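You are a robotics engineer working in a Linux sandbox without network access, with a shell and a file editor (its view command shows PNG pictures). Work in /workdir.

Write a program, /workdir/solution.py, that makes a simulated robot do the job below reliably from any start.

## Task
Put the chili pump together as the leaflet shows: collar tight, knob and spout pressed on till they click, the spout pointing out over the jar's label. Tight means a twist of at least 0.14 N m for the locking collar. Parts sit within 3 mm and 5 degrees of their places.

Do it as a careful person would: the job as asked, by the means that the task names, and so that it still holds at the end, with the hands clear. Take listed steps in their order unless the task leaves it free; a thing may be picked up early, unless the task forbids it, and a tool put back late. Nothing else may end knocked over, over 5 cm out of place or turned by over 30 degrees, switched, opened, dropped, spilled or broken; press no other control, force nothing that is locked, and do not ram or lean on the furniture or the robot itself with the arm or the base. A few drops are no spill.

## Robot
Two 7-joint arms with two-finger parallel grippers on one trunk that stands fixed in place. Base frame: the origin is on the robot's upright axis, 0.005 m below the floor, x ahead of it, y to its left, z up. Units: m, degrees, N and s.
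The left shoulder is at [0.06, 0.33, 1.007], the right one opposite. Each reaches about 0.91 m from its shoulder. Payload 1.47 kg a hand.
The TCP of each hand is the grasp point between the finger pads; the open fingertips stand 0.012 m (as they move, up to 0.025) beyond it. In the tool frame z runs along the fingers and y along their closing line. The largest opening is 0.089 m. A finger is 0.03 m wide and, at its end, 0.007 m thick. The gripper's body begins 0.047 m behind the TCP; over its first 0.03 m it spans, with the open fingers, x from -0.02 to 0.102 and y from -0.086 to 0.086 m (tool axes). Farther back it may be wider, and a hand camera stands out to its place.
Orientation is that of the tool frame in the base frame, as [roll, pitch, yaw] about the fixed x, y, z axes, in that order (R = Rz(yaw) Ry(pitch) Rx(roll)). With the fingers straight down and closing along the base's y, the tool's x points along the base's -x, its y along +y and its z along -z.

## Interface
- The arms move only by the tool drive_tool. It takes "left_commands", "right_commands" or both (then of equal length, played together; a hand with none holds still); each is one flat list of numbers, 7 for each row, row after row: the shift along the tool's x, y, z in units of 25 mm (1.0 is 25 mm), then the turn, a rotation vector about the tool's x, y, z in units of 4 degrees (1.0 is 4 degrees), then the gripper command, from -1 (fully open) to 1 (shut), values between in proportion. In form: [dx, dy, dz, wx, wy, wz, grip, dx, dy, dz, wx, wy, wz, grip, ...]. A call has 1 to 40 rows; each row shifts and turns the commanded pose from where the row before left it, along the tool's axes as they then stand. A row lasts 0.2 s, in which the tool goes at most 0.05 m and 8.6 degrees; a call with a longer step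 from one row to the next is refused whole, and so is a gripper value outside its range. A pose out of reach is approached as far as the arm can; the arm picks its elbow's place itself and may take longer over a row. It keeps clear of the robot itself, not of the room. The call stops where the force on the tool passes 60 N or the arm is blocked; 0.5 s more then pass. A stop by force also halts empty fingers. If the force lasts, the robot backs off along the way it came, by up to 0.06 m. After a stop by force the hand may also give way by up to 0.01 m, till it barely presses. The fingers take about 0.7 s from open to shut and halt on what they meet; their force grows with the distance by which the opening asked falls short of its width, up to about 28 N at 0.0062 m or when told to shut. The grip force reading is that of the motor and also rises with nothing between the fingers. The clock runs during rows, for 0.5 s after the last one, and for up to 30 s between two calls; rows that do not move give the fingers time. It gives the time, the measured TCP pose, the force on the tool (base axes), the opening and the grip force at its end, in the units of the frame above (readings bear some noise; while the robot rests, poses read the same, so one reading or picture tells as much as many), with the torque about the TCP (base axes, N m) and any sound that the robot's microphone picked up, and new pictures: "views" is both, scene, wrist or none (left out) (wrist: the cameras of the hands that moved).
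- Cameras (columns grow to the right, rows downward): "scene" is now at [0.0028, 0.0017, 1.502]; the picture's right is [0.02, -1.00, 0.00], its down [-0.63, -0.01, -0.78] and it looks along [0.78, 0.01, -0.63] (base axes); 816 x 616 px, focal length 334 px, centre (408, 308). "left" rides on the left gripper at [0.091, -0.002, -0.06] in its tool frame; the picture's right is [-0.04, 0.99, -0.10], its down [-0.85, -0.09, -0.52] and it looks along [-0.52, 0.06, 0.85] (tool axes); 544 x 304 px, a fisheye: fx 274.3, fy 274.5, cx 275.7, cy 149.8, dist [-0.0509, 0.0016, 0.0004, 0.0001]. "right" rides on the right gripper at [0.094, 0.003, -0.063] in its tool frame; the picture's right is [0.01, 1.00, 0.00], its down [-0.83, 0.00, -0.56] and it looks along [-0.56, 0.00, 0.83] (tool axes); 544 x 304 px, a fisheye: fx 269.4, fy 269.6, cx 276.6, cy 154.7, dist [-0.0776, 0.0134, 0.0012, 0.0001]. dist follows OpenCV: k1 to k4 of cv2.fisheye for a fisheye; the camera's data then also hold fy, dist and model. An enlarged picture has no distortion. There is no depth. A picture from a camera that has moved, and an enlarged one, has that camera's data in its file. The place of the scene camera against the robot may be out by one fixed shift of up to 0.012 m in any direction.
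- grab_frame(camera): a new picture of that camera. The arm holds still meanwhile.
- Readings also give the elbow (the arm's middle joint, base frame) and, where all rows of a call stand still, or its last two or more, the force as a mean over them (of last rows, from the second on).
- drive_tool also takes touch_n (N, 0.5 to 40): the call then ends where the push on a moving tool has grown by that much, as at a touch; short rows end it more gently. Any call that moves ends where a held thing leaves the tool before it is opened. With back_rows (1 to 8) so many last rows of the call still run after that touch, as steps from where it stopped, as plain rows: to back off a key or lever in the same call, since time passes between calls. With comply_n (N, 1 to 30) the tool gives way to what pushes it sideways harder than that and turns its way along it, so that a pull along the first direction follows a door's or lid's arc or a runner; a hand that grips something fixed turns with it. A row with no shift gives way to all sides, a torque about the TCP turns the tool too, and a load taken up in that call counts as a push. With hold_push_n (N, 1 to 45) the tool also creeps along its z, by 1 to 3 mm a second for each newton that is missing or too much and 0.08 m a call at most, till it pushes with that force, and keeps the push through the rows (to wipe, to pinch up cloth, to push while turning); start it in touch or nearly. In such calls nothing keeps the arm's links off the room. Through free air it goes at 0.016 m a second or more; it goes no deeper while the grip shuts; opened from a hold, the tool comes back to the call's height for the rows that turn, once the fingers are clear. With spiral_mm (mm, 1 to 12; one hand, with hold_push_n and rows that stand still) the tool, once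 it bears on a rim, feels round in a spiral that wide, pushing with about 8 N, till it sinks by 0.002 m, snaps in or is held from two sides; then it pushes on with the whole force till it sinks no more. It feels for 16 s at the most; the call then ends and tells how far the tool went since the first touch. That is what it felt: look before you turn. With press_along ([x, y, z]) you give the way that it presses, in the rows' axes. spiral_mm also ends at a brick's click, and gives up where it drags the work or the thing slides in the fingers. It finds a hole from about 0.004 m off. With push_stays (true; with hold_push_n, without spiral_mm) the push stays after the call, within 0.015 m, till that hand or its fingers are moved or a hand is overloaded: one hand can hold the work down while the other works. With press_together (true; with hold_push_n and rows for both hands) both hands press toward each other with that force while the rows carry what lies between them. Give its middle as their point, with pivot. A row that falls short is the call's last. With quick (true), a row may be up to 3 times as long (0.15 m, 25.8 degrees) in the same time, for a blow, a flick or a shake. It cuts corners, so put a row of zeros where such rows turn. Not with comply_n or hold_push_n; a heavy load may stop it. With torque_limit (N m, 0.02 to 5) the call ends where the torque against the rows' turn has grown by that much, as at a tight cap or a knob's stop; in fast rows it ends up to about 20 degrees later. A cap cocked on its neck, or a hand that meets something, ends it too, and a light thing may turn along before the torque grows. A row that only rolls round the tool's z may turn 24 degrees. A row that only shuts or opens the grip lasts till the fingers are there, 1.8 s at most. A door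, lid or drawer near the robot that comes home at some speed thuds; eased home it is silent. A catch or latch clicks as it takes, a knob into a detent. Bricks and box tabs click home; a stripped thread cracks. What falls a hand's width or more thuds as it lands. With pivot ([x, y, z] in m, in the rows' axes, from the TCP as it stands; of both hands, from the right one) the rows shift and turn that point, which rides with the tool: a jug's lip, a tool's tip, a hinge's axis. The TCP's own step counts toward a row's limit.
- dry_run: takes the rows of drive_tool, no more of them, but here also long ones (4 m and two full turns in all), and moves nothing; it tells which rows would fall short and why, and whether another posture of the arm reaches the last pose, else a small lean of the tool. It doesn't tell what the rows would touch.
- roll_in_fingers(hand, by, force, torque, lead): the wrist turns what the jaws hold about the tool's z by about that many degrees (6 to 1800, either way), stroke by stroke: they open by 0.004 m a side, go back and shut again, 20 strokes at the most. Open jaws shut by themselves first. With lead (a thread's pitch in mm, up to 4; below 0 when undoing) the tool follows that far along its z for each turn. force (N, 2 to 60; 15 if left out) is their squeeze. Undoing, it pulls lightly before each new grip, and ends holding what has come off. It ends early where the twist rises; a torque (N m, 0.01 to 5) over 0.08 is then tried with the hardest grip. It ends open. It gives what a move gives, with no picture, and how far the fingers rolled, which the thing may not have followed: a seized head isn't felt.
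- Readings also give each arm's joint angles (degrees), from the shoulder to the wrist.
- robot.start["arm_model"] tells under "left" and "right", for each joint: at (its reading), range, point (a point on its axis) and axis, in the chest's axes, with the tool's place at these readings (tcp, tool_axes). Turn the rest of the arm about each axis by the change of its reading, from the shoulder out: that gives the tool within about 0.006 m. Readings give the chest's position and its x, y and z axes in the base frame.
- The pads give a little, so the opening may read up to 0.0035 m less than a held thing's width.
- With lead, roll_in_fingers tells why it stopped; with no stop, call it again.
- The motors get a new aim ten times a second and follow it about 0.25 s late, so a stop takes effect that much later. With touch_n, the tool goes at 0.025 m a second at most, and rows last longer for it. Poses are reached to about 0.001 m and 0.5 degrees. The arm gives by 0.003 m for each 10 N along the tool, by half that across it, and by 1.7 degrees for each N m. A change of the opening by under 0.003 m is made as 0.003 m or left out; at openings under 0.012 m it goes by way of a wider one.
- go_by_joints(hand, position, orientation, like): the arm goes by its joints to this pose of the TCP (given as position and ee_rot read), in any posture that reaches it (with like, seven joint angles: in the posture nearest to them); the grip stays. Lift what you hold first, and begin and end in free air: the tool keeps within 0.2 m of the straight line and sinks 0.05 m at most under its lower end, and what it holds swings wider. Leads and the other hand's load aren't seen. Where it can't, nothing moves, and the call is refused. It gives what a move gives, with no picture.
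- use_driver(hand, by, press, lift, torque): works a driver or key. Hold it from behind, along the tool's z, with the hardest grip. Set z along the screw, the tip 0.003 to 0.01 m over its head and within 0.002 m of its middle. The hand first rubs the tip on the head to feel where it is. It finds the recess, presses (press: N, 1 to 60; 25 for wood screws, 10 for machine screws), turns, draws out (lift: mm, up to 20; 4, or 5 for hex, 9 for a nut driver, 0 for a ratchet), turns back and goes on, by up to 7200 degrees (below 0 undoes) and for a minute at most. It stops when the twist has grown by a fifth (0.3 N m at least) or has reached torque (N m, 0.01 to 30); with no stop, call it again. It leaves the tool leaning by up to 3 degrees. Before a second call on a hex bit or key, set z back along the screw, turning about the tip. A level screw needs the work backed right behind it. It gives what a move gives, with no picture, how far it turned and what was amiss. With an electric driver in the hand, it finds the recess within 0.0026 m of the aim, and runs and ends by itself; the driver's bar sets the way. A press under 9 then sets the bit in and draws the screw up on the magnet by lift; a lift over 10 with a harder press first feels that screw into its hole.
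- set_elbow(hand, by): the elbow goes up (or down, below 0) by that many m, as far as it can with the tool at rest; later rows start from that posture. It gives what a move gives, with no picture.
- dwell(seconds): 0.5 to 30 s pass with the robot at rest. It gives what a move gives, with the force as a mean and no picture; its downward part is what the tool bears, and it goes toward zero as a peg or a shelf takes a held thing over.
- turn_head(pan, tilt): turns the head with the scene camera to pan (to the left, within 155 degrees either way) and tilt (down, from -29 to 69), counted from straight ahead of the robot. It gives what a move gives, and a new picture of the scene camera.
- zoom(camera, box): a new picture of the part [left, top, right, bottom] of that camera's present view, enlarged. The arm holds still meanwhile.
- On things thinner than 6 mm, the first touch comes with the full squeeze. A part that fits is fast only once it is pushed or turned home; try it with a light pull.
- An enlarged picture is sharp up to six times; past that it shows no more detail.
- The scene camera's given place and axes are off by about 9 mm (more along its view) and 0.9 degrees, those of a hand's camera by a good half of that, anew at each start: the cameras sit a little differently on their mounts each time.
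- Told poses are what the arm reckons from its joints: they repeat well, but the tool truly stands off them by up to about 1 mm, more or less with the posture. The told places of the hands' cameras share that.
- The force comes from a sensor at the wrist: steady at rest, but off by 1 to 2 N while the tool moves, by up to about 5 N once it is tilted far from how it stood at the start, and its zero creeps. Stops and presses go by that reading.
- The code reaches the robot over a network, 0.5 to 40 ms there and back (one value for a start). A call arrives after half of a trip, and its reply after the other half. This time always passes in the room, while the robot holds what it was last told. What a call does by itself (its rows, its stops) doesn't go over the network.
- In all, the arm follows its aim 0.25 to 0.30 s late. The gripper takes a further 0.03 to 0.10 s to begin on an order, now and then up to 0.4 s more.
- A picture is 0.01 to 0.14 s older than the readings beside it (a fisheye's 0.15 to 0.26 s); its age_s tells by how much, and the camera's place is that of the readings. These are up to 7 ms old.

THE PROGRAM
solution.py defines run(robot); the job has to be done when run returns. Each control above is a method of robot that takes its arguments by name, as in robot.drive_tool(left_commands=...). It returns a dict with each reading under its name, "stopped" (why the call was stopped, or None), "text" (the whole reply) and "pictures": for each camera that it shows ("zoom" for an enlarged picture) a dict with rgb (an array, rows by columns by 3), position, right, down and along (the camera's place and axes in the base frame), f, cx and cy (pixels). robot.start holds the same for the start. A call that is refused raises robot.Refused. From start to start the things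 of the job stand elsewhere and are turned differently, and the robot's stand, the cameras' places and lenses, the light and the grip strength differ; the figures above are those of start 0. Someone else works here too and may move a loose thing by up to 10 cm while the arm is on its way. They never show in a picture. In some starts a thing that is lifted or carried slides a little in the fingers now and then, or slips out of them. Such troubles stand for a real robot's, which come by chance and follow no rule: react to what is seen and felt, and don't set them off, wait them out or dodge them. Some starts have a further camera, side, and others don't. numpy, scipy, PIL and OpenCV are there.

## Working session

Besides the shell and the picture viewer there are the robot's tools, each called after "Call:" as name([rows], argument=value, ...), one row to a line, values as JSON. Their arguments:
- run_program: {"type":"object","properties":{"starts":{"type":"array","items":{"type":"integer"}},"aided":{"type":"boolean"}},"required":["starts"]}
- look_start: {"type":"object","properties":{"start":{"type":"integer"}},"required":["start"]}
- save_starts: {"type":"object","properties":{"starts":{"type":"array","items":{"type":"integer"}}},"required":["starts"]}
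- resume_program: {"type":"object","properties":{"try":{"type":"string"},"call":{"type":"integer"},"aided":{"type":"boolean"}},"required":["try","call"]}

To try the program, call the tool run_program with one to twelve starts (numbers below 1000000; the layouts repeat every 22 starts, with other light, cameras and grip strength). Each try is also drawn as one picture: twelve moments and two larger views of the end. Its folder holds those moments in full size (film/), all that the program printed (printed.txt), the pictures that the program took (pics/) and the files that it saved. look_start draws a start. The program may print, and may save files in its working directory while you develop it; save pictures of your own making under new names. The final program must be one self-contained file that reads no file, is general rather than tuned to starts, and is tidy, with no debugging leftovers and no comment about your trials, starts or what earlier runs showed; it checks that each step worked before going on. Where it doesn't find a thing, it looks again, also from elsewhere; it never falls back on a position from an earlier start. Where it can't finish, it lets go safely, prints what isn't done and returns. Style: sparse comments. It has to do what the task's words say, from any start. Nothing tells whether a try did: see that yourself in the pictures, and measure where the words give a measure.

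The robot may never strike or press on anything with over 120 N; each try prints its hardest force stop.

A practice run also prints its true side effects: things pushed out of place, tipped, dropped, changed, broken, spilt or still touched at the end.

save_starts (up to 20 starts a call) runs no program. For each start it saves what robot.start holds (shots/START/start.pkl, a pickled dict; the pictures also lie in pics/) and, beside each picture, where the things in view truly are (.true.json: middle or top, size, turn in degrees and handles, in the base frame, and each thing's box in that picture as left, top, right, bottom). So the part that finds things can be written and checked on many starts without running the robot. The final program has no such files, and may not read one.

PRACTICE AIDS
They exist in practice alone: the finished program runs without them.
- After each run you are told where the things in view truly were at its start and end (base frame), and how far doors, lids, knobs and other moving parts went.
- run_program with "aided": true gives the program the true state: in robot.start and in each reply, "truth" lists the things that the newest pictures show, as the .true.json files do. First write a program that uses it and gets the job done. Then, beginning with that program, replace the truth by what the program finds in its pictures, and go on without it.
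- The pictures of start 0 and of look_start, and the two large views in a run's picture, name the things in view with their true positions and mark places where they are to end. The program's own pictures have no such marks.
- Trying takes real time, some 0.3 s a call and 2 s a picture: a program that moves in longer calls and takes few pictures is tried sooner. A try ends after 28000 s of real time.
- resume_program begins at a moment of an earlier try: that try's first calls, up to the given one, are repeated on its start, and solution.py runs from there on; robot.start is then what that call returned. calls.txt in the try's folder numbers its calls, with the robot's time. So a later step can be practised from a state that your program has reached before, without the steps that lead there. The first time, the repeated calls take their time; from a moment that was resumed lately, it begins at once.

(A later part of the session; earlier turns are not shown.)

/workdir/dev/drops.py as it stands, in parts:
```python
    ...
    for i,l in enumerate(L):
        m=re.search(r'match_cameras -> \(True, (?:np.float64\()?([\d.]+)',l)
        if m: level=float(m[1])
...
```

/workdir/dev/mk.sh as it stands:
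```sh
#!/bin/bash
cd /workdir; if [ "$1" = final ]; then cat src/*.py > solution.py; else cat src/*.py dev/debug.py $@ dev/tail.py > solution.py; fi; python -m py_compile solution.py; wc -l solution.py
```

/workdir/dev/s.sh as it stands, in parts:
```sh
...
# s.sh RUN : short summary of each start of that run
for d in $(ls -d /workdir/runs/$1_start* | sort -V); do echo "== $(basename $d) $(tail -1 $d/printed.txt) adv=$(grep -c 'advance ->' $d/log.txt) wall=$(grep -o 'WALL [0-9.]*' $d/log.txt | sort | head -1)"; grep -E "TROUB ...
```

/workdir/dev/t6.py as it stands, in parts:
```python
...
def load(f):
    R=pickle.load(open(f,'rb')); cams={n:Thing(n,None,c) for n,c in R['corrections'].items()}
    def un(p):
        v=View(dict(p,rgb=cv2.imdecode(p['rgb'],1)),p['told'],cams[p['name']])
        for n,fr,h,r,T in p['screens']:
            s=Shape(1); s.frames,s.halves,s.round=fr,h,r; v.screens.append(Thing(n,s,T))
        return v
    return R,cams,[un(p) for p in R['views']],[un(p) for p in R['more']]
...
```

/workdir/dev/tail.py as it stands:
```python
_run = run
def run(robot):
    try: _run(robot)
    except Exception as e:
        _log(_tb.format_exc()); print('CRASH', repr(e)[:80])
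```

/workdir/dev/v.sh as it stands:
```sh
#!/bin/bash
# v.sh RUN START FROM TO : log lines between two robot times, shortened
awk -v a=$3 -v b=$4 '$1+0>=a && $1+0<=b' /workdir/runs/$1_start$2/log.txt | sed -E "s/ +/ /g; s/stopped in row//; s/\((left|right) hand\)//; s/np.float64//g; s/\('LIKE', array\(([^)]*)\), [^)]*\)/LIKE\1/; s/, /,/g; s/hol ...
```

```bash
cd /workdir; for k in 1 7 11 16; do echo "== $k"; grep -E "DROPPED|room_for ->|slide_pump|TROUBLE|thud|left the tool|pick ->" runs/070_start$k/log.txt | sed -E 's/\. ([lr]) .* w [0-9.]+/\1/; s/  +/ /g; s/np.float64//g' | cut -c1-130 | awk '/DROPPED/{p=1} p' | head -20; done; echo; grep -E "check -> body" runs/070_start11/log.txt | awk '{print $1,$6,$7,$8,$9}' | tr '\n' ';' | cut -c1-1500
```

```text
== 1
 230.1 DROPPED plunger
 230.1 TROUBLE in advance the plunger is not in the fingers
 418.3 room_for -> [-0.054 -0.045 0. ] 10.9s
 418.3 slide_pump [-0.054 -0.045 0. ]
 456.5 slide_pump -> aside [-0.053 -0.044 0. ] 0.6s
 456.5 room_for -> [0. 0. 0.] 11.9s
 456.5 pick -> ('left', (8.65), '[0.7412 0.3065 0.7641] lean 161.0@-28 x@-82.4', '[0.6009 0.1306 0.9522] lean 100.0@64 x@-116.1') 
 456.5 pick -> ('left', (8.65), '[0.7412 0.3065 0.7641] lean 161.0@-28 x@-82.4', '[0.6009 0.1306 0.9522] lean 100.0@64 x@-116.1') 
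 456.5 pick -> ('left', (8.65), '[0.7412 0.3065 0.7641] lean 161.0@-28 x@-82.4', '[0.6009 0.1306 0.9522] lean 100.0@64 x@-116.1') 
 494.9 pick -> ('left', (8.72), '[0.7414 0.3092 0.7624] lean 154.5@-45 x@95.2', '[0.6143 0.1701 0.9559] lean 110.0@-101 x@-101.1')
 494.9 pick -> ('left', (8.72), '[0.7414 0.3092 0.7624] lean 154.5@-45 x@95.2', '[0.6143 0.1701 0.9559] lean 110.0@-101 x@-101.1')
 494.9 pick -> ('left', (8.72), '[0.7414 0.3092 0.7624] lean 154.5@-45 x@95.2', '[0.6143 0.1701 0.9559] lean 110.0@-101 x@-101.1')
 573.1 slide_pump [ 0.053 0.044 -0. ]
 610.1 slide_pump -> aside [-0.002 -0.004 0. ] 0.7s
== 7
 250.6 DROPPED plunger
 250.6 TROUBLE in advance the plunger is not in the fingers
 261.6 room_for -> [0. 0. 0.] 0.3s
 261.6 pick -> ('left', (2.82), '[0.7386 0.3296 0.7764] lean 158.5@-93 x@-92.7', '[0.644 0.0869 0.9634] lean 110.0@60 x@-119.9') 0
== 11
 729.1 DROPPED spout
 729.1 TROUBLE in advance the spout is not in the fingers
 738.6 pick -> ('left', (11.25), '[0.634 0.0921 0.892 ] lean 140.1@-83 x@42.9', '[0.6337 0.2269 0.7909] lean 112.2@51 x@24.1') 13.
 869.0 pick -> ('left', (3.83), '[0.6318 0.2251 0.7654] lean 150.2@-121 x@-117.5', '[0.6455 0.0584 0.8879] lean 110.0@-49 x@130.7'
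== 16
 840.6 DROPPED spout
 854.3 TROUBLE in travel the hand fell short
 869.4 r heard: thud, thud, thud, thud
1285.1 TROUBLE in pick no hand can take the spout
1285.1 TROUBLE in pick no hand can take the spout

56.9 [ 0.5733 -0.1746 0.7453];147.7 [ 0.5729 -0.1741 0.7441];167.8 [ 0.5731 -0.1742 0.7443];207.8 [0.625 0.0071 0.7505] lean;207.8 [0.625 0.0071 0.7502] lean;257.2 [0.6261 0.0072 0.751 ];301.8 [0.6254 0.0074 0.7509] lean;301.8 [0.6254 0.0074 0.7509] lean;349.1 [0.6255 0.007 0.7514] lean;366.2 [0.6252 0.0074 0.7512] lean;388.2 [0.6256 0.0083 0.7511] lean;407.1 [0.6258 0.0079 0.7517] lean;425.0 [0.6265 0.0079 0.7511] lean;442.1 [0.6263 0.0077 0.7511] lean;459.3 [0.6265 0.0078 0.7509] lean;476.1 [0.6264 0.0075 0.7512] lean;487.9 [0.6263 0.0076 0.751 ];509.7 [0.6257 0.0081 0.7519] lean;509.7 [0.6257 0.0083 0.7516] lean;565.1 [0.626 0.0083 0.7506] lean;608.5 [0.6255 0.008 0.7511] lean;608.5 [0.6254 0.0079 0.751 ];680.1 [0.6249 0.0084 0.7514] lean;711.1 [0.6253 0.0081 0.751 ];729.1 [0.6209 0.0066 0.7525] lean;738.6 [0.6251 0.0104 0.7472] lean;852.8 [0.6855 0.0655 0.7514] lean;915.3 [0.6839 0.064 0.7526] lean;945.3 [0.6849 0.0645 0.751 ];995.6 [0.6845 0.0651 0.7503] lean;
```

```bash
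cd /workdir; dev/v.sh 070 11 755 800 165 | grep -v "best_guess\|seek" | head -32; echo; dev/v.sh 070 16 828 872 175 | head -40
```

```text
 828.0 . r 9 [0.6848,0.0963,0.9246] [179.7,69.9,-110.2] F [0.4,0.0,-0.7] M [-0.01,0.02,0.01] w 0.022
 828.0 align 
 828.0 compare -> spout base True agree 0.78 per view [[116.0,87.0],[117.0,80.0],[163.0,150.0]] off [ 0.5 0.4 29.9 0.1 0.4 0.4] d093 0.2s
 829.3 . r 2 [0.6833,0.0964,0.9233] [-179.0,70.0,-109.5] F [0.7,-0.2,-1.0] M [0.05,0.01,0.06] w 0.022
 829.3 align -> [0.684 0.0959 0.8947] lean 110.1@70 x@-109.5 d094 0.3s
 830.7 . r 4 [0.6834,0.0967,0.9434] [-179.0,70.0,-109.5] F [0.5,-0.2,-1.1] M [0.05,0.01,0.03] w 0.022
 833.3 . r 10 [0.7212,0.1702,0.942] [-178.3,69.7,-108.8] F [-0.7,-4.5,-1.8] M [-0.16,-0.02,0.18] w 0.022
 835.3 . r 2 [0.7215,0.1688,0.9406] [-178.2,69.8,-108.5] F [1.7,-1.7,-2.1] M [0.02,-0.03,0.14] w 0.034
 836.9 . r 5 [0.7213,0.1689,0.9407] [-178.1,69.8,-108.4] F [2.1,-1.9,-1.9] M [0.03,-0.03,0.17] w 0.034
 839.4 . r 10 [0.6819,0.1006,0.9553] [-179.5,70.2,-110.1] F [0.8,0.0,-1.0] M [0.03,0.03,0.05] w 0.0344
 840.6 . r 2 [0.6818,0.1006,0.9552] [-179.6,70.2,-110.1] F [0.8,-0.1,-0.4] M [0.03,0.01,0.04] w 0.0216
 840.6 DROPPED spout
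 842.4 . r 6 {touch_n: 5} [0.6819,0.1007,0.9671] [-179.6,70.2,-110.1] F [0.6,-0.3,-1.0] M [0.05,0.0,0.04] w 0.0216
 842.4 check -> body 0.31 [0.6581 0.1275 0.7602] lean 0.0@81 x@76.7 tint 1.00 err [ -6.9 -12.5 2.2] true yaw 75.0 tilt 0 d095 0.1s
 842.4 check -> body 0.30 [0.6583 0.1274 0.7605] lean 0.0@89 x@76.7 tint 1.00 err [ -6.7 -12.6 2.5] true yaw 75.0 tilt 0 d096 0.1s
 842.4 best_guess -> pump odd0 [0.66 0.13 0.74] h=None 0.65 7.8s
 842.4 check -> pump 0.66 [0.6648 0.1402 0.7426] lean 0.0@164 x@75.0 tint 1.00 d097 0.2s
 842.4 seek -> 0.67 old 0.180 8.2s
 842.4 place w097
 842.4 place -> ([0.6934 0.1118 0.8955] lean 110.0@75 x@-104.8,np.True_) 0.0s
 842.4 travel right [0.6934 0.1118 0.9245] lean 110.0@75 x@-104.8
 853.3 . r 8 [0.6946,0.1114,0.9316] [-179.0,70.6,-104.6] F [-1.4,-1.6,5.8] M [0.07,0.05,0.06] w 0.0216
 854.3 . r 2 [0.6946,0.1114,0.9316] [-178.1,70.6,-103.3] F [-1.8,-2.9,13.3] M [0.23,0.02,0.04] w 0.0216
 854.3 TROUBLE in travel the hand fell short
 854.3 let_go 
 855.4 . r 40 {touch_n: 4} [0.6939,0.1112,0.9314] [-178.9,70.2,-104.0] F [1.2,0.3,0.0] M [0.01,0.02,0.04] w 0.0216  3 : TOUCH
 856.5 . r 40 {touch_n: 4} [0.6932,0.1114,0.9319] [-179.3,69.8,-104.4] F [1.1,0.0,0.6] M [0.03,0.0,0.02] w 0.0216  3 : TOUCH
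 857.7 . r 2 [0.6929,0.1114,0.9316] [179.2,69.7,-105.8] F [0.5,0.0,-1.0] M [0.03,0.03,0.03] w 0.0337
 859.4 . r 6 [0.6782,0.0573,0.9523] [179.2,69.7,-105.8] F [0.5,0.0,-0.8] M [0.01,0.03,0.01] w 0.0337
 859.4 advance spout
 859.4 check -> body 0.82 [0.6653 0.1407 0.7583] lean 0.0@110 x@75.4 tint 1.00 err [0.3 0.7 0.3] true yaw 75.0 tilt 0 d098 0.1s
 859.4 gauge -> False 0.06 [ 0.0013 0.0365 0.2503 -0.3074] err [10.3 57.2 1.5] true yaw 75.0 tilt 8 d099 1.1s
 859.4 travel right [ 0.3402 -0.33 1.147 ] lean 150.0@43 x@-143.3
 869.4 . r 40 [0.3433,-0.3255,1.1474] [177.4,30.1,-142.6] F [0.4,0.0,-0.6] M [0.02,0.01,0.01] w 0.0337 heard: thud,thud,thud,thud
 870.6 . r 3 [0.34,-0.3294,1.1487] [177.5,30.1,-143.1] F [0.5,0.0,-0.3] M [0.0,0.04,0.01] w 0.0337
 872.0 . r 2 [0.34,-0.3293,1.1488] [177.5,30.1,-143.1] F [0.5,0.1,-0.3] M [0.0,0.06,0.01] w 0.0887
 872.0 gauge -> False 0.04 [ 0.0013 0.0365 0.2503 -0.3074] err [595.3 314.2 908.5] true yaw 75.0 tilt 93 d100 1.0s
 872.0 check -> spout 0.17 [0.6941 0.129 0.9126] lean 7.1@-58 x@75.7 tint 1.00 err [593. 309.6 906.2] true yaw 75.0 tilt 93 d101 0.1s
 872.0 check -> spout 0.14 [0.693 0.1296 0.9128] lean 8.4@-53 x@74.9 tint 1.00 err [592.5 309.6 905.6] true yaw 75.0 tilt 93 d102 0.1s
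 872.0 best_guess -> spout odd0 [0.73 0.12 0.74] h=None 0.34 err [659.2 -28.3 719.5] true yaw 75.0 tilt 93 9.8s
```

```bash
cd /workdir; dev/v.sh 070 11 738.7 853 150 | grep -v "best_guess\|seek" | head -24; dev/mk.sh final; cp solution.py /tmp/final_071.py; rm -rf /tmp/src_071; cp -r src /tmp/src_071; python -m pyflakes solution.py 2>/dev/null; grep -nE "_log|pickle|open\(|truth|start [0-9]" solution.py | head; awk 'length>140' solution.py | wc -l
```

```text
 811.0 . l 2 [0.3397,0.3302,1.1473] [177.0,29.9,113.5] F [0.8,1.1,0.4] M [-0.11,0.11,-0.09] w 0.0341
 811.0 travel left [0.6296 0.1304 0.938 ] lean 140.1@-83 x@42.9
 818.4 . l 34 [0.6297,0.1301,0.938] [149.1,26.5,43.0] F [0.2,0.8,0.6] M [-0.03,0.03,-0.03] w 0.0341
 818.4 check -> jar 0.90 [0.6838 0.0649 0.7342] lean 0.0@-117 x@-49.3 tint 1.00 err [-0.2 -0.1 -0.6] true yaw -49.0 tilt 0 d098 0.1s
 818.4 check -> spout 0.79 [0.6413 0.0883 0.8771] lean 99.0@-117 x@-108.1 tint 1.00 err [ 1. 0.9 -0.5] true yaw -109.0 tilt 99 d099 0.1s
 820.0 . l 4 [0.6315,0.114,0.9189] [148.3,25.7,42.7] F [0.3,1.0,0.8] M [-0.03,0.05,-0.05] w 0.0341
 823.1 . l 13 {touch_n: 5} [0.6345,0.092,0.8925] [148.0,26.1,42.1] F [0.5,0.9,0.2] M [-0.07,0.07,-0.06] w 0.0341
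 824.5 . l 2 [0.6336,0.0932,0.8918] [148.5,26.3,42.3] F [-2.1,2.3,0.3] M [-0.02,0.12,-0.05] w 0.0221
 826.2 . l 6 [0.6341,0.0924,0.9273] [148.2,26.1,42.2] F [0.4,0.6,-0.2] M [-0.04,0.05,-0.05] w 0.0221
 826.2 look_at_load -> 0.74 [0.6405 0.0884 0.9128] lean 99.2@-117 x@-109.4 err [ 0.6 1.1 -0.7] true yaw -110.0 tilt 99 d100 0.1s
 826.2 place w100
 826.2 place -> ([0.6344 0.2269 0.7919] lean 112.8@51 x@23.9,np.False_) 9.7s
 826.2 set_down 
 826.2 travel left [0.6344 0.2269 0.8269] lean 112.8@51 x@23.9
 845.2 . l 38 [0.6339,0.2266,0.8268] [-155.0,-64.8,24.0] F [0.4,0.2,-0.2] M [-0.04,0.06,0.02] w 0.0221
 845.2 look_at_load -> 0.84 [0.6449 0.2387 0.8282] lean 159.7@74 x@-104.8 err [-0.3 0.2 0.7] true yaw -105.0 tilt 160 d101 0.1s
 848.8 . l 18 {touch_n: 4} [0.6344,0.2276,0.7909] [-155.0,-64.9,24.0] F [0.4,0.6,0.9] M [-0.09,0.09,0.0] w 0.0221  15 : TOUCH
 849.8 . l 6 {touch_n: 4} [0.6343,0.2275,0.7909] [-155.0,-64.9,24.0] F [0.0,0.3,0.9] M [-0.05,0.06,0.0] w 0.0221  3 : TOUCH
 850.9 . l 2 [0.6343,0.2275,0.7909] [-155.0,-64.9,24.0] F [0.6,0.5,0.2] M [-0.06,0.07,0.02] w 0.0341
 852.8 . l 7 [0.5992,0.1849,0.8141] [-155.0,-64.9,24.0] F [0.6,0.5,0.3] M [-0.06,0.08,0.03] w 0.0341
 852.8 advance -> (spout,False,array([ 0.199 ,-0.0857,159.6784,-55.5042])) 89.6s
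 852.8 advance spout
 852.8 check -> body 0.67 [0.6855 0.0655 0.7514] lean 0.0@-49 x@-49.3 tint 1.00 err [0.5 0.5 0.4] true yaw -49.0 tilt 0 d102 0.1s
 852.8 check -> spout 0.13 [0.6442 0.2348 0.7927] lean 157.3@63 x@-114.3 tint 1.00 err [14.7 14.8 21.9] true yaw -126.0 tilt 99 d103 0.1s
2399 solution.py
0
```

Call:
run_program(starts=[234,235,236,237,238,239,240,241,242,243,244,245])

```text
start 234: the program ran to its end; ended at 785 s after 592 calls; force stops 0; side effects: none; picture: runs/071_start234/film.png
truly, at the start (base frame, m): pump jar middle [0.753, 0.192, 0.807], turned 151.0 degrees; pump body middle [0.66, 0.024, 0.836], turned 83.0 degrees; pump plunger middle [0.678, -0.087, 0.805], turned 138.0 degrees; locking collar middle [0.602, -0.075, 0.764], turned -16.0 degrees; plunger knob middle [0.582, -0.13, 0.766], turned 107.0 degrees; pump spout middle [0.658, -0.165, 0.763], turned 124.0 degrees; pump parts board middle [0.636, -0.061, 0.762], turned -98.0 degrees
truly, at the end (base frame, m): pump jar middle [0.754, 0.192, 0.807], turned 151.0 degrees; pump body middle [0.755, 0.192, 0.843], turned 151.0 degrees; pump plunger middle [0.742, 0.17, 0.924], turned 156.0 degrees; locking collar middle [0.743, 0.17, 0.919], turned 45.0 degrees; plunger knob middle [0.742, 0.17, 0.973], turned 137.0 degrees; pump spout middle [0.785, 0.249, 0.91], turned 153.0 degrees
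The pump is put together.

start 235: the program ran to its end; ended at 755 s after 572 calls; force stops 0; side effects: none; picture: runs/071_start235/film.png
truly, at the start (base frame, m): pump jar middle [0.665, 0.035, 0.806], turned 82.0 degrees; pump body middle [0.707, -0.176, 0.835], turned 10.0 degrees; pump plunger middle [0.738, -0.28, 0.804], turned 124.0 degrees; locking collar middle [0.629, -0.287, 0.763], turned -87.0 degrees; plunger knob middle [0.628, -0.355, 0.765], turned 173.0 degrees; pump spout middle [0.773, -0.383, 0.757], turned -64.0 degrees; pump parts board middle [0.701, -0.249, 0.761], turned -106.0 degrees
truly, at the end (base frame, m): pump jar middle [0.666, 0.034, 0.806], turned 81.0 degrees; pump body middle [0.666, 0.034, 0.842], turned 80.0 degrees; pump plunger middle [0.641, 0.039, 0.923], turned 160.0 degrees; locking collar middle [0.641, 0.038, 0.918], turned -9.0 degrees; plunger knob middle [0.641, 0.039, 0.972], turned 149.0 degrees; pump spout middle [0.73, 0.023, 0.909], turned 80.0 degrees
The pump is put together.

start 236: the program ran to its end; ended at 873 s after 627 calls; force stops 0; side effects: none; picture: runs/071_start236/film.png
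truly, at the start (base frame, m): pump jar middle [0.658, 0.128, 0.804], turned 70.0 degrees; pump body middle [0.664, -0.09, 0.832], turned 108.0 degrees; pump plunger middle [0.755, -0.165, 0.801], turned 8.0 degrees; locking collar middle [0.64, -0.242, 0.761], turned -79.0 degrees; plunger knob middle [0.729, -0.212, 0.763], turned 64.0 degrees; pump spout middle [0.834, -0.253, 0.755], turned -29.0 degrees
truly, at the end (base frame, m): pump jar middle [0.658, 0.127, 0.804], turned 70.0 degrees; pump body middle [0.659, 0.128, 0.839], turned 70.0 degrees; pump plunger middle [0.636, 0.136, 0.92], turned 32.0 degrees; locking collar middle [0.636, 0.136, 0.916], turned 9.0 degrees; plunger knob middle [0.636, 0.136, 0.97], turned 58.0 degrees; pump spout middle [0.72, 0.106, 0.907], turned 71.0 degrees
The pump is put together.

start 237: the program ran to its end; ended at 682 s after 523 calls; force stops 0; side effects: none; picture: runs/071_start237/film.png
truly, at the start (base frame, m): pump jar middle [0.659, 0.332, 0.799], turned 90.0 degrees; pump body middle [0.614, 0.148, 0.827], turned 148.0 degrees; pump plunger middle [0.664, 0.082, 0.796], turned -83.0 degrees; locking collar middle [0.529, 0.085, 0.756], turned 118.0 degrees; plunger knob middle [0.731, 0.161, 0.748], turned 10.0 degrees; pump spout middle [0.635, 0.003, 0.754], turned 17.0 degrees; pump parts board middle [0.617, 0.094, 0.753], turned -81.0 degrees
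truly, at the end (base frame, m): pump jar middle [0.659, 0.332, 0.799], turned 90.0 degrees; pump body middle [0.66, 0.332, 0.834], turned 90.0 degrees; pump plunger middle [0.635, 0.332, 0.915], turned -69.0 degrees; locking collar middle [0.635, 0.331, 0.911], turned 144.0 degrees; plunger knob middle [0.635, 0.332, 0.965], turned 10.0 degrees; pump spout middle [0.725, 0.332, 0.902], turned 90.0 degrees
The pump is put together.

start 238: the program ran to its end; ended at 789 s after 554 calls; force stops 0; side effects: none; picture: runs/071_start238/film.png
truly, at the start (base frame, m): pump jar middle [0.683, 0.199, 0.799], turned 87.0 degrees; pump body middle [0.696, 0.076, 0.806], turned -100.0 degrees; pump plunger middle [0.723, -0.134, 0.796], turned -21.0 degrees; locking collar middle [0.684, -0.206, 0.756], turned 107.0 degrees; plunger knob middle [0.594, -0.155, 0.758], turned 114.0 degrees; pump spout middle [0.8, -0.197, 0.745], turned 151.0 degrees
truly, at the end (base frame, m): pump jar middle [0.687, 0.197, 0.799], turned 87.0 degrees; pump body middle [0.688, 0.197, 0.834], turned 87.0 degrees; pump plunger middle [0.663, 0.198, 0.915], turned 22.0 degrees; locking collar middle [0.663, 0.198, 0.911], turned -178.0 degrees; plunger knob middle [0.663, 0.198, 0.965], turned 127.0 degrees; pump spout middle [0.752, 0.193, 0.902], turned 86.0 degrees
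The pump is put together.

start 239: the program ran to its end; ended at 1057 s after 776 calls; force stops 0; side effects: none; picture: runs/071_start239/film.png
truly, at the start (base frame, m): pump jar middle [0.718, 0.147, 0.808], turned 26.0 degrees; pump body middle [0.625, -0.068, 0.836], turned 177.0 degrees; pump plunger middle [0.639, -0.166, 0.805], turned 109.0 degrees; locking collar middle [0.528, -0.148, 0.765], turned 165.0 degrees; plunger knob middle [0.571, -0.19, 0.767], turned -74.0 degrees; pump spout middle [0.702, -0.206, 0.754], turned 18.0 degrees; pump parts board middle [0.603, -0.132, 0.763], turned -109.0 degrees
truly, at the end (base frame, m): pump jar middle [0.725, 0.149, 0.808], turned 24.0 degrees; pump body middle [0.726, 0.149, 0.843], turned 24.0 degrees; pump plunger middle [0.716, 0.172, 0.924], turned 175.0 degrees; locking collar middle [0.716, 0.171, 0.92], turned -169.0 degrees; plunger knob middle [0.716, 0.172, 0.974], turned 11.0 degrees; pump spout middle [0.752, 0.089, 0.911], turned 23.0 degrees
The pump is put together.

start 240: the program ran to its end; ended at 718 s after 540 calls; force stops 0; side effects: none; picture: runs/071_start240/film.png
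truly, at the start (base frame, m): pump jar middle [0.638, 0.058, 0.804], turned 57.0 degrees; pump body middle [0.715, -0.119, 0.833], turned 81.0 degrees; pump plunger middle [0.727, -0.225, 0.802], turned 16.0 degrees; locking collar middle [0.615, -0.201, 0.761], turned -39.0 degrees; plunger knob middle [0.582, -0.281, 0.763], turned 29.0 degrees; pump spout middle [0.761, -0.347, 0.755], turned -91.0 degrees; pump parts board middle [0.688, -0.195, 0.759], turned -102.0 degrees
truly, at the end (base frame, m): pump jar middle [0.645, 0.05, 0.804], turned 54.0 degrees; pump body middle [0.645, 0.051, 0.84], turned 54.0 degrees; pump plunger middle [0.624, 0.066, 0.921], turned 42.0 degrees; locking collar middle [0.625, 0.065, 0.916], turned -52.0 degrees; plunger knob middle [0.624, 0.066, 0.97], turned 10.0 degrees; pump spout middle [0.698, 0.013, 0.907], turned 54.0 degrees
The pump is put together.

start 241: the program ran to its end; ended at 756 s after 633 calls; force stops 0; side effects: none; picture: runs/071_start241/film.png
truly, at the start (base frame, m): pump jar middle [0.64, 0.215, 0.804], turned 158.0 degrees; pump body middle [0.632, 0.038, 0.832], turned -133.0 degrees; pump plunger middle [0.67, -0.069, 0.801], turned -78.0 degrees; locking collar middle [0.57, -0.038, 0.761], turned 44.0 degrees; plunger knob middle [0.692, -0.13, 0.763], turned 62.0 degrees; pump spout middle [0.614, -0.25, 0.75], turned 116.0 degrees; pump parts board middle [0.627, -0.045, 0.758], turned -95.0 degrees
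truly, at the end (base frame, m): pump jar middle [0.64, 0.217, 0.804], turned 168.0 degrees; pump body middle [0.64, 0.217, 0.839], turned 168.0 degrees; pump plunger middle [0.635, 0.193, 0.92], turned -41.0 degrees; locking collar middle [0.635, 0.193, 0.916], turned 70.0 degrees; plunger knob middle [0.635, 0.193, 0.97], turned 22.0 degrees; pump spout middle [0.653, 0.281, 0.907], turned 168.0 degrees
The pump is put together.

start 242: the program ran to its end; ended at 742 s after 547 calls; force stops 0; side effects: none; picture: runs/071_start242/film.png
truly, at the start (base frame, m): pump jar middle [0.643, 0.178, 0.808], turned 117.0 degrees; pump body middle [0.649, -0.017, 0.836], turned -94.0 degrees; pump plunger middle [0.686, -0.109, 0.805], turned -11.0 degrees; locking collar middle [0.55, -0.161, 0.765], turned 146.0 degrees; plunger knob middle [0.6, -0.224, 0.757], turned 2.0 degrees; pump spout middle [0.699, -0.229, 0.758], turned -84.0 degrees
truly, at the end (base frame, m): pump jar middle [0.645, 0.177, 0.808], turned 117.0 degrees; pump body middle [0.645, 0.177, 0.843], turned 117.0 degrees; pump plunger middle [0.623, 0.166, 0.924], turned -1.0 degrees; locking collar middle [0.623, 0.166, 0.92], turned 132.0 degrees; plunger knob middle [0.623, 0.166, 0.974], turned -32.0 degrees; pump spout middle [0.703, 0.206, 0.911], turned 117.0 degrees
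The pump is put together.

start 243: the program ran to its end; ended at 1547 s after 722 calls; force stops 0; side effects: chili spout on the floor; picture: runs/071_start243/film.png
truly, at the start (base frame, m): pump jar middle [0.674, 0.215, 0.797], turned 154.0 degrees; pump body middle [0.695, -0.015, 0.825], turned 93.0 degrees; pump plunger middle [0.691, -0.097, 0.794], turned 169.0 degrees; locking collar middle [0.569, -0.004, 0.754], turned 104.0 degrees; plunger knob middle [0.584, -0.14, 0.756], turned -34.0 degrees; pump spout middle [0.713, -0.251, 0.743], turned 157.0 degrees; pump parts board middle [0.643, -0.084, 0.752], turned -81.0 degrees
truly, at the end (base frame, m): pump jar middle [0.645, 0.16, 0.797], turned 155.0 degrees; pump body middle [0.644, 0.159, 0.832], turned 155.0 degrees; locking collar middle [0.634, 0.137, 0.909], turned 157.0 degrees; plunger knob middle [0.634, 0.137, 0.963], turned 1.0 degrees; pump spout middle [0.476, -0.33, 0.003], turned -28.0 degrees
Stopped: no hand can take the spout.
Not done: spout.

start 244: the program ran to its end; ended at 781 s after 607 calls; force stops 0; side effects: none; picture: runs/071_start244/film.png
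truly, at the start (base frame, m): pump jar middle [0.688, 0.164, 0.808], turned -40.0 degrees; pump body middle [0.66, 0.007, 0.837], turned 94.0 degrees; pump plunger middle [0.718, -0.089, 0.806], turned 130.0 degrees; locking collar middle [0.628, -0.095, 0.765], turned 15.0 degrees; plunger knob middle [0.553, -0.006, 0.757], turned 130.0 degrees; pump spout middle [0.705, -0.184, 0.764], turned -92.0 degrees
truly, at the end (base frame, m): pump jar middle [0.702, 0.159, 0.808], turned -45.0 degrees; pump body middle [0.702, 0.159, 0.844], turned -45.0 degrees; pump plunger middle [0.72, 0.176, 0.925], turned 145.0 degrees; locking collar middle [0.72, 0.176, 0.92], turned 37.0 degrees; plunger knob middle [0.72, 0.176, 0.974], turned 115.0 degrees; pump spout middle [0.656, 0.113, 0.911], turned -46.0 degrees
The pump is put together.

start 245: the program ran to its end; ended at 923 s after 691 calls; force stops 0; side effects: none; picture: runs/071_start245/film.png
truly, at the start (base frame, m): pump jar middle [0.618, 0.017, 0.803], turned 100.0 degrees; pump body middle [0.59, -0.163, 0.831], turned 68.0 degrees; pump plunger middle [0.618, -0.277, 0.8], turned -96.0 degrees; locking collar middle [0.512, -0.245, 0.76], turned -152.0 degrees; plunger knob middle [0.482, -0.298, 0.762], turned -166.0 degrees; pump spout middle [0.594, -0.413, 0.753], turned -118.0 degrees; pump parts board middle [0.581, -0.245, 0.758], turned -108.0 degrees
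truly, at the end (base frame, m): pump jar middle [0.619, 0.016, 0.803], turned 100.0 degrees; pump body middle [0.619, 0.016, 0.838], turned 99.0 degrees; pump plunger middle [0.595, 0.012, 0.919], turned -57.0 degrees; locking collar middle [0.595, 0.012, 0.915], turned -125.0 degrees; plunger knob middle [0.595, 0.012, 0.969], turned 170.0 degrees; pump spout middle [0.683, 0.026, 0.906], turned 99.0 degrees
The pump is put together.
```

```bash
cd /workdir; cd dev; timeout 550 python ends.py 071 2>&1 | cut -c1-220
```

```text
071_start234   body 0.90 | collar 0.88 side 0.7 high -0.4 tilt 0.7 | knob 0.78 side 1.2 high +0.9 tilt 1.0 | spout 0.84 side 0.3 high +0.4 tilt 0.2 yaw +1.4 The pump is put together.
071_start235   body 0.90 | collar 0.93 side 0.2 high -0.6 tilt 0.5 | knob 0.82 side 0.4 high +0.8 tilt 1.5 | spout 0.83 side 0.6 high +0.2 tilt 0.3 yaw -0.3 The pump is put together.
071_start236   body 0.88 | collar 0.84 side 0.3 high -0.5 tilt 1.0 | knob 0.62 side 0.8 high +0.9 tilt 1.1 | spout 0.81 side 0.2 high +0.2 tilt 0.1 yaw +0.7 The pump is put together.
071_start237   body 0.92 | collar 0.93 side 0.2 high -0.9 tilt 0.6 | knob 0.80 side 1.2 high +0.2 tilt 2.2 | spout 0.80 side 0.2 high +0.2 tilt 0.3 yaw -0.3 The pump is put together.
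071_start238   body 0.83 | collar 0.85 side 0.5 high -1.0 tilt 0.7 | knob 0.71 side 0.4 high +0.4 tilt 0.9 | spout 0.69 side 0.4 high +0.1 tilt 0.7 yaw -0.4 The pump is put together.
071_start239   body 0.89 | collar 0.91 side 0.2 high -0.9 tilt 0.7 | knob 0.73 side 0.5 high +0.6 tilt 2.2 | spout 0.78 side 0.3 high -0.0 tilt 0.3 yaw -0.7 The pump is put together.
071_start240   body 0.89 | collar 0.91 side 0.2 high -0.6 tilt 0.9 | knob 0.77 side 0.3 high +0.8 tilt 2.7 | spout 0.77 side 0.3 high +0.5 tilt 0.2 yaw -0.1 The pump is put together.
071_start241   body 0.87 | collar 0.93 side 0.1 high -0.7 tilt 0.7 | knob 0.78 side 0.4 high +0.6 tilt 1.6 | spout 0.81 side 0.2 high -0.1 tilt 0.8 yaw +0.3 The pump is put together.
071_start242   body 0.80 | collar 0.92 side 0.0 high -0.8 tilt 0.7 | knob 0.79 side 0.3 high +0.6 tilt 0.8 | spout 0.78 side 0.3 high -0.2 tilt 0.2 yaw +0.5 The pump is put together.
071_start243   body 0.20 | collar 0.16 side 3.5 high +1.3 tilt 7.3 | knob 0.29 side 3.7 high +3.6 tilt 5.5 | spout 0.08 side 7.7 high -2.7 tilt 14.1 yaw -5.7 he spout. Not done: spout.
071_start244   body 0.83 | collar 0.85 side 0.3 high -0.6 tilt 0.3 | knob 0.78 side 0.6 high +0.6 tilt 0.6 | spout 0.79 side 0.5 high -0.2 tilt 0.7 yaw -0.4 The pump is put together.
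071_start245   body 0.89 | collar 0.86 side 0.1 high -0.8 tilt 0.6 | knob 0.82 side 0.7 high +0.6 tilt 1.7 | spout 0.80 side 0.1 high +0.0 tilt 0.3 yaw +0.0 The pump is put together.
```

```bash
cd /workdir; ls runs/071_start243 | head; head -c 600 runs/071_start243/calls.txt; echo; for d in runs/071_start*; do echo "== $d $(grep -ciE 'left the tool' $d/calls.txt) $(grep -ciE 'thud' $d/calls.txt) $(grep -ciE 'pop' $d/calls.txt)"; done
```

```text
calls.txt
film
film.png
pics
printed.txt
solution.py
1 8.7 s drive_tool
2 15.8 s drive_tool
3 16.8 s drive_tool
4 18.1 s drive_tool
5 18.2 s zoom
6 19.5 s drive_tool
7 19.6 s zoom
8 19.6 s zoom
9 21.0 s drive_tool
10 21.0 s zoom
11 21.0 s zoom
12 22.6 s go_by_joints
13 31.1 s drive_tool
14 38.3 s drive_tool
15 39.2 s drive_tool
16 40.8 s drive_tool
17 40.8 s zoom
18 42.2 s drive_tool
19 42.2 s zoom
20 42.3 s zoom
21 43.4 s drive_tool
22 43.5 s zoom
23 43.5 s zoom
24 45.0 s turn_head
25 45.0 s grab_frame
26 45.1 s zoom
27 45.2 s zoom
28 45.3 s zoom
29 45.4 s zoom
30 45.5 s zoom
31 46.6 s turn_head
32 46.7 s grab_frame
33 49.5 s drive_tool
34 50.4
== runs/071_start234 0 0 0
== runs/071_start235 0 0 0
== runs/071_start236 0 0 0
== runs/071_start237 0 0 0
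== runs/071_start238 0 0 0
== runs/071_start239 0 0 0
== runs/071_start240 0 0 0
== runs/071_start241 0 0 0
== runs/071_start242 0 0 0
== runs/071_start243 0 0 0
== runs/071_start244 0 0 0
== runs/071_start245 0 0 0
```

View /workdir/runs/071_start243/film.png

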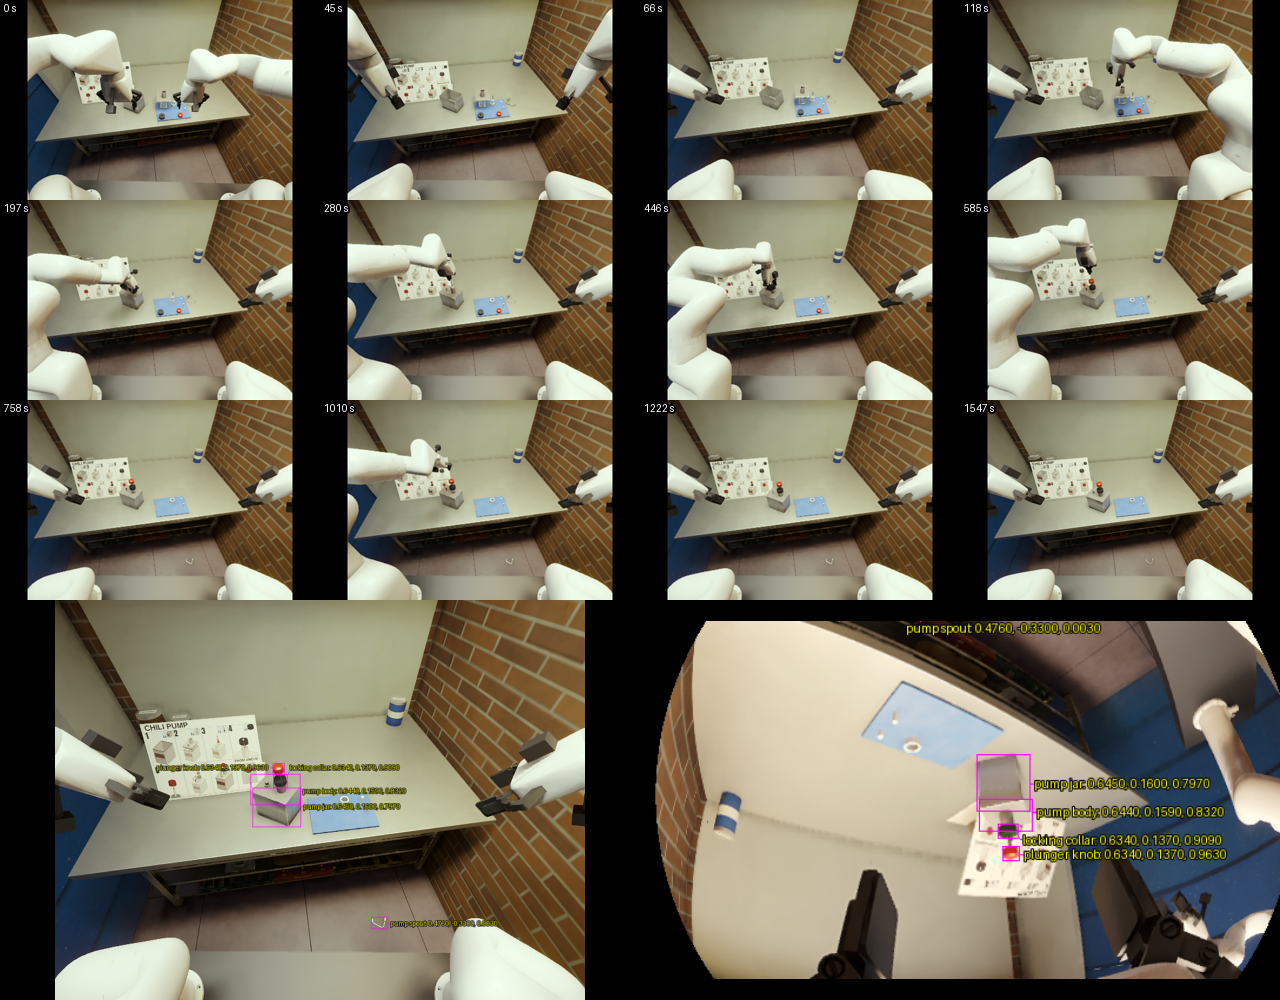

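```bash
cd /workdir; awk '$2>620 && $2<760' runs/071_start243/calls.txt | awk '{printf "%s:%s:%s ", $1,$2,substr($4,1,5)}'; echo; ls runs/071_start243/pics | grep png | awk -F_ '$1>470 && $1<560' | tr '\n' ' '; ls runs/071_start243/pics | wc -l; cd dev; P=spout timeout 200 python t5.py 1 9 | sed 's/ EX.*//' | cut -c1-260; cat mont.py
```

```text
471:622.5:go_by 472:628.0:drive 473:628.1:zoom 474:628.1:zoom 475:628.2:zoom 476:631.7:drive 477:632.9:drive 478:634.1:drive 479:635.8:drive 480:635.8:zoom 481:635.9:zoom 482:635.9:zoom 483:636.1:zoom 484:636.1:zoom 485:636.1:zoom 486:637.8:drive 487:646.4:drive 488:650.1:drive 489:651.1:drive 490:652.6:drive 491:653.7:go_by 492:662.3:drive 493:664.6:drive 494:664.7:zoom 495:664.7:zoom 496:664.8:zoom 497:664.9:zoom 498:664.9:zoom 499:664.9:zoom 500:666.4:drive 501:669.5:drive 502:670.7:drive 503:672.4:drive 504:672.5:zoom 505:672.5:zoom 506:672.5:zoom 507:678.8:drive 508:678.8:zoom 509:678.9:zoom 510:678.9:zoom 511:679.0:zoom 512:679.1:zoom 513:679.1:zoom 514:685.7:drive 515:687.3:drive 516:687.3:zoom 517:687.4:zoom 518:687.4:zoom 519:687.5:zoom 520:687.5:zoom 521:687.6:zoom 522:687.7:zoom 523:687.7:zoom 524:687.8:zoom 525:694.2:zoom 526:694.2:zoom 527:694.3:zoom 528:717.0:zoom 529:717.0:zoom 530:717.0:zoom 531:737.4:zoom 532:737.5:zoom 533:737.5:zoom 534:758.4:zoom 535:758.4:zoom 536:758.5:zoom 
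474_zoom.png 475_zoom.png 476_zoom.png 485_zoom.png 486_zoom.png 487_zoom.png 488_zoom.png 489_zoom.png 490_zoom.png 491_zoom.png 492_zoom.png 493_zoom.png 500_zoom.png 501_zoom.png 502_zoom.png 503_zoom.png 504_zoom.png 505_zoom.png 510_zoom.png 511_zoom.png 512_zoom.png 516_zoom.png 517_zoom.png 518_zoom.png 523_zoom.png 524_zoom.png 525_zoom.png 526_zoom.png 527_zoom.png 528_zoom.png 538_zoom.png 539_zoom.png 540_zoom.png 541_zoom.png 542_zoom.png 543_zoom.png 548_zoom.png 549_zoom.png 550_zoom.png 552_zoom.png 553_zoom.png 554_zoom.png 555_zoom.png 556_zoom.png 557_zoom.png 920
 1 |sp r9@-22 [0.63 0.01] l29@30 >70@-26 Bl20@-116 20s
 9 |sp r3@59 [ 0.66 -0.43] r31@-105 [ 0.72 -0.46] TOP r1@-90 [ 0.68 -0.1 ] l29@-75 EDGE0(roll-58>-46) >70@-60 Bl20@29 33s
import sys
from PIL import Image, ImageDraw
def mont(files,out,cols,w,labels=None):
    ims=[Image.open(f).convert('RGB') if isinstance(f,str) else f for f in files]
    h=max(int(i.height*w/i.width) for i in ims)
    rows=(len(ims)+cols-1)//cols
    M=Image.new('RGB',(cols*w,rows*h))
    for k,i in enumerate(ims):
        M.paste(i.resize((w,int(i.height*w/i.width)),Image.LANCZOS),((k%cols)*w,(k//cols)*h))
        lab=labels[k] if labels else (files[k][-34:] if isinstance(files[k],str) else '')
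        ImageDraw.Draw(M).text(((k%cols)*w+2,(k//cols)*h+2),lab,fill=(255,255,0),stroke_width=1,stroke_fill=(0,0,0))
    M.save(out)
if __name__=='__main__':
    mont(sys.argv[4:],sys.argv[1],int(sys.argv[2]),int(sys.argv[3]))
```

```bash
cd /workdir; P=runs/071_start243/pics; python dev/mont.py view/s243.png 6 230 $(for n in 485 486 487 490 491 492 500 501 502 510 511 512 516 517 518 523 524 525; do echo $P/${n}_zoom.png; done)
```

```text
(no output)
```

View /workdir/view/s243.png

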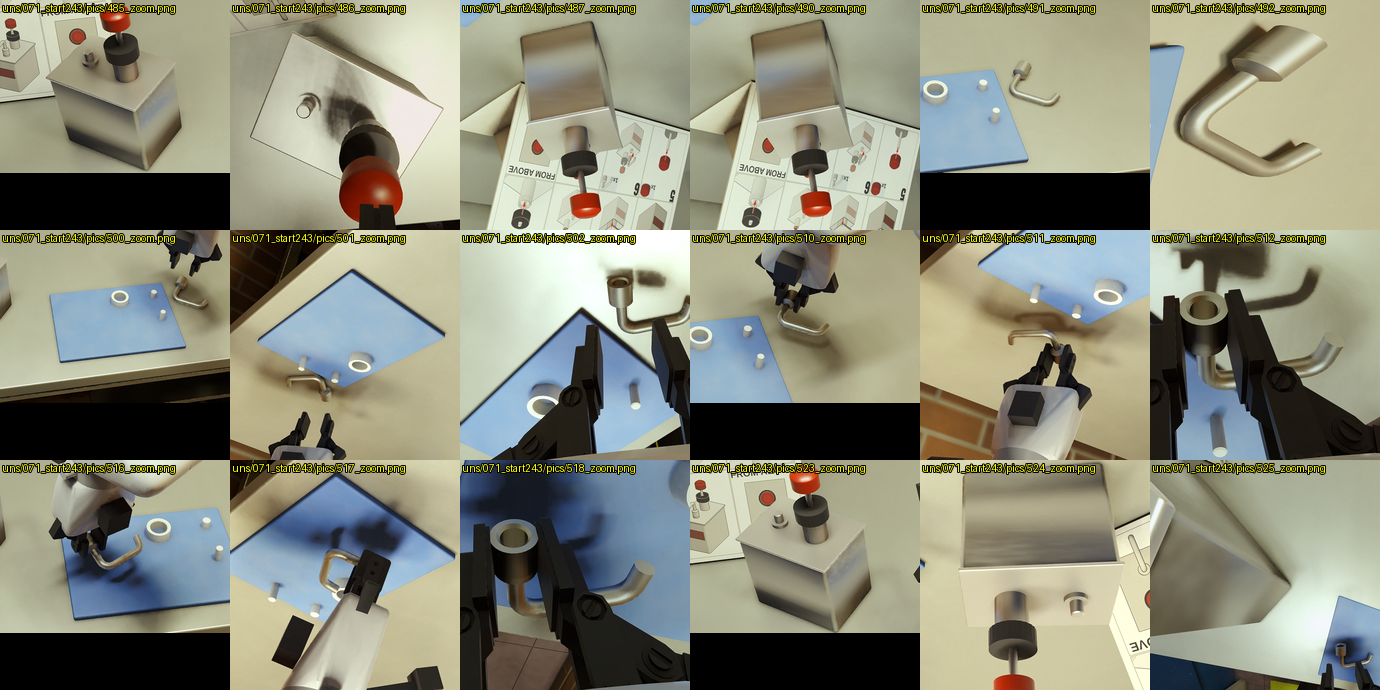

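```bash
cd /workdir; P=runs/071_start243/pics; python dev/mont.py view/s243.png 6 230 $(for n in 526 527 528 541 542 543 548 549 550 552 553 554 555 556 557; do echo $P/${n}_zoom.png; done); for n in 549 553 556; do python -c "
import json;d=json.load(open('$P/${n}_zoom.json'));print({k:d[k] for k in d if k in('position','along')})"; done; cat dev/t12.py dev/t13.py | head -60
```

```text
{'position': [0.6541, 0.0288, 0.9041], 'along': [-0.0113, 0.0731, -0.9973]}
{'position': [0.6605, 0.1586, 1.0798], 'along': [-0.2204, -0.3972, -0.8909]}
{'position': [0.6607, 0.1585, 1.0799], 'along': [-0.2211, -0.3965, -0.891]}
# how near the table's front edge loads are carried on logged carries
from t2 import *
def one(f):
    s=int(f.split('start')[1].split('/')[0]); W=loadworld(f); arms=getarms(s%22); P=Planner(W,arms); w=W.w
    an,name,grasp,width=w['load']; k=('left','right').index(an); arm=arms[k]; L=Load(arm,name,grasp,width)
    if W.misfit(name)[0]<.03: return
    try: tool,on=P.place(L)
    except Trouble: return
    if on: grasp=inv(W.seat(name))@tool
    start=w['tools'][k]; goal=shift(z=LIFT if not on else .12 if name=='spout' else W.rise(name))@tool
    points=np.vstack([gripper(round(width*1000)).points,apply(inv(grasp),SHAPES[name].points)])
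    try: _,tools=P.way(arm,w['angles'][k],start,goal,points,W.besides(name),grasp if name=='body' else DOWN,True)
    except NoWay: return
    m=apply(tools@inv(grasp),SHAPES[name].middle[None])[:,0]; e=inside(W.table,m)
    return name,s,on,e[0],e[-1],e.min(),(m[:,2].max()-W.level),len(tools)*.067
if __name__=='__main__':
    import multiprocessing as mp
    F=[f for r in ('054','061','065') for f in sorted(glob.glob(f'../runs/{r}_*/w*_place.pkl'))]
    with mp.Pool(2) as p: R=[r for r in p.map(one,F,1) if r]
    print(len(R),'carries;',sum(not r[2] for r in R),'to stopovers; mean s',np.mean([r[7] for r in R]).round(1))
    for r in R:
        if r[5]<min(r[3],r[4])-.015 or r[5]<.04: print(r[:3],np.round(r[3:],3))
# would sliding the pump free a part that no hand can take?
from t2 import *
def can(W,arms,name,slack=1):
    P=Planner(W,arms); g=grasps_of(name)
    return min(P.choose(a,name,P.options(a,name,twins(name,W.things[name].pose),g,slack=slack),slack=slack).cost for a in arms)
def moved(W,v):
    V=copy.copy(W); V.things=dict(W.things,body=make('body',shift(*v)@W.things['body'].pose)); V.reseat(); return V
def report(tag,W,arms,name):
    t0=time.time(); p=W.things[name].middle
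    print(tag,name,p.round(3),'jar',W.things['jar'].at.round(3),'reach',[norm((p-a.shoulder)[:2]).round(3) for a in arms],'now',can(W,arms,name),'no jar',can(moved(W,(0,3)),arms,name))
    for r in (.04,.08): print('  ',r,[f"{a}:{can(moved(W,r*np.array([np.cos(np.radians(a)),np.sin(np.radians(a))])),arms,name):.1f}" for a in range(0,360,45)],round(time.time()-t0,1))
def w222():
    W=loadworld('../rec/w2.pkl'); W.things['jar']=make('jar',shift(.688,.164,W.level)@turn('z',-39)); W.things['body']=make('body',W.seat('body')); W.fitted=['body']
    W.things['plunger']=make('plunger',shift(.802,.175,W.level)@resting(SHAPES['plunger'],turn('z',-13)@turn('y',90))); return W
if __name__=='__main__':
    report('129',loadworld('../runs/045_start129/w138_pick.pkl'),getarms(129%22),'spout')
    report('173',loadworld('../runs/057_start173/w085_pick.pkl'),getarms(173%22),'spout')
    report('142',loadworld('../runs/046_start142/w086_pick.pkl'),getarms(142%22),'collar')
    for a in (-13,77,167,257):
        W=w222(); W.things['plunger']=make('plunger',shift(.802,.175,W.level)@resting(SHAPES['plunger'],turn('z',a)@turn('y',90))); report(f'222 {a}',W,getarms(2),'plunger')
```

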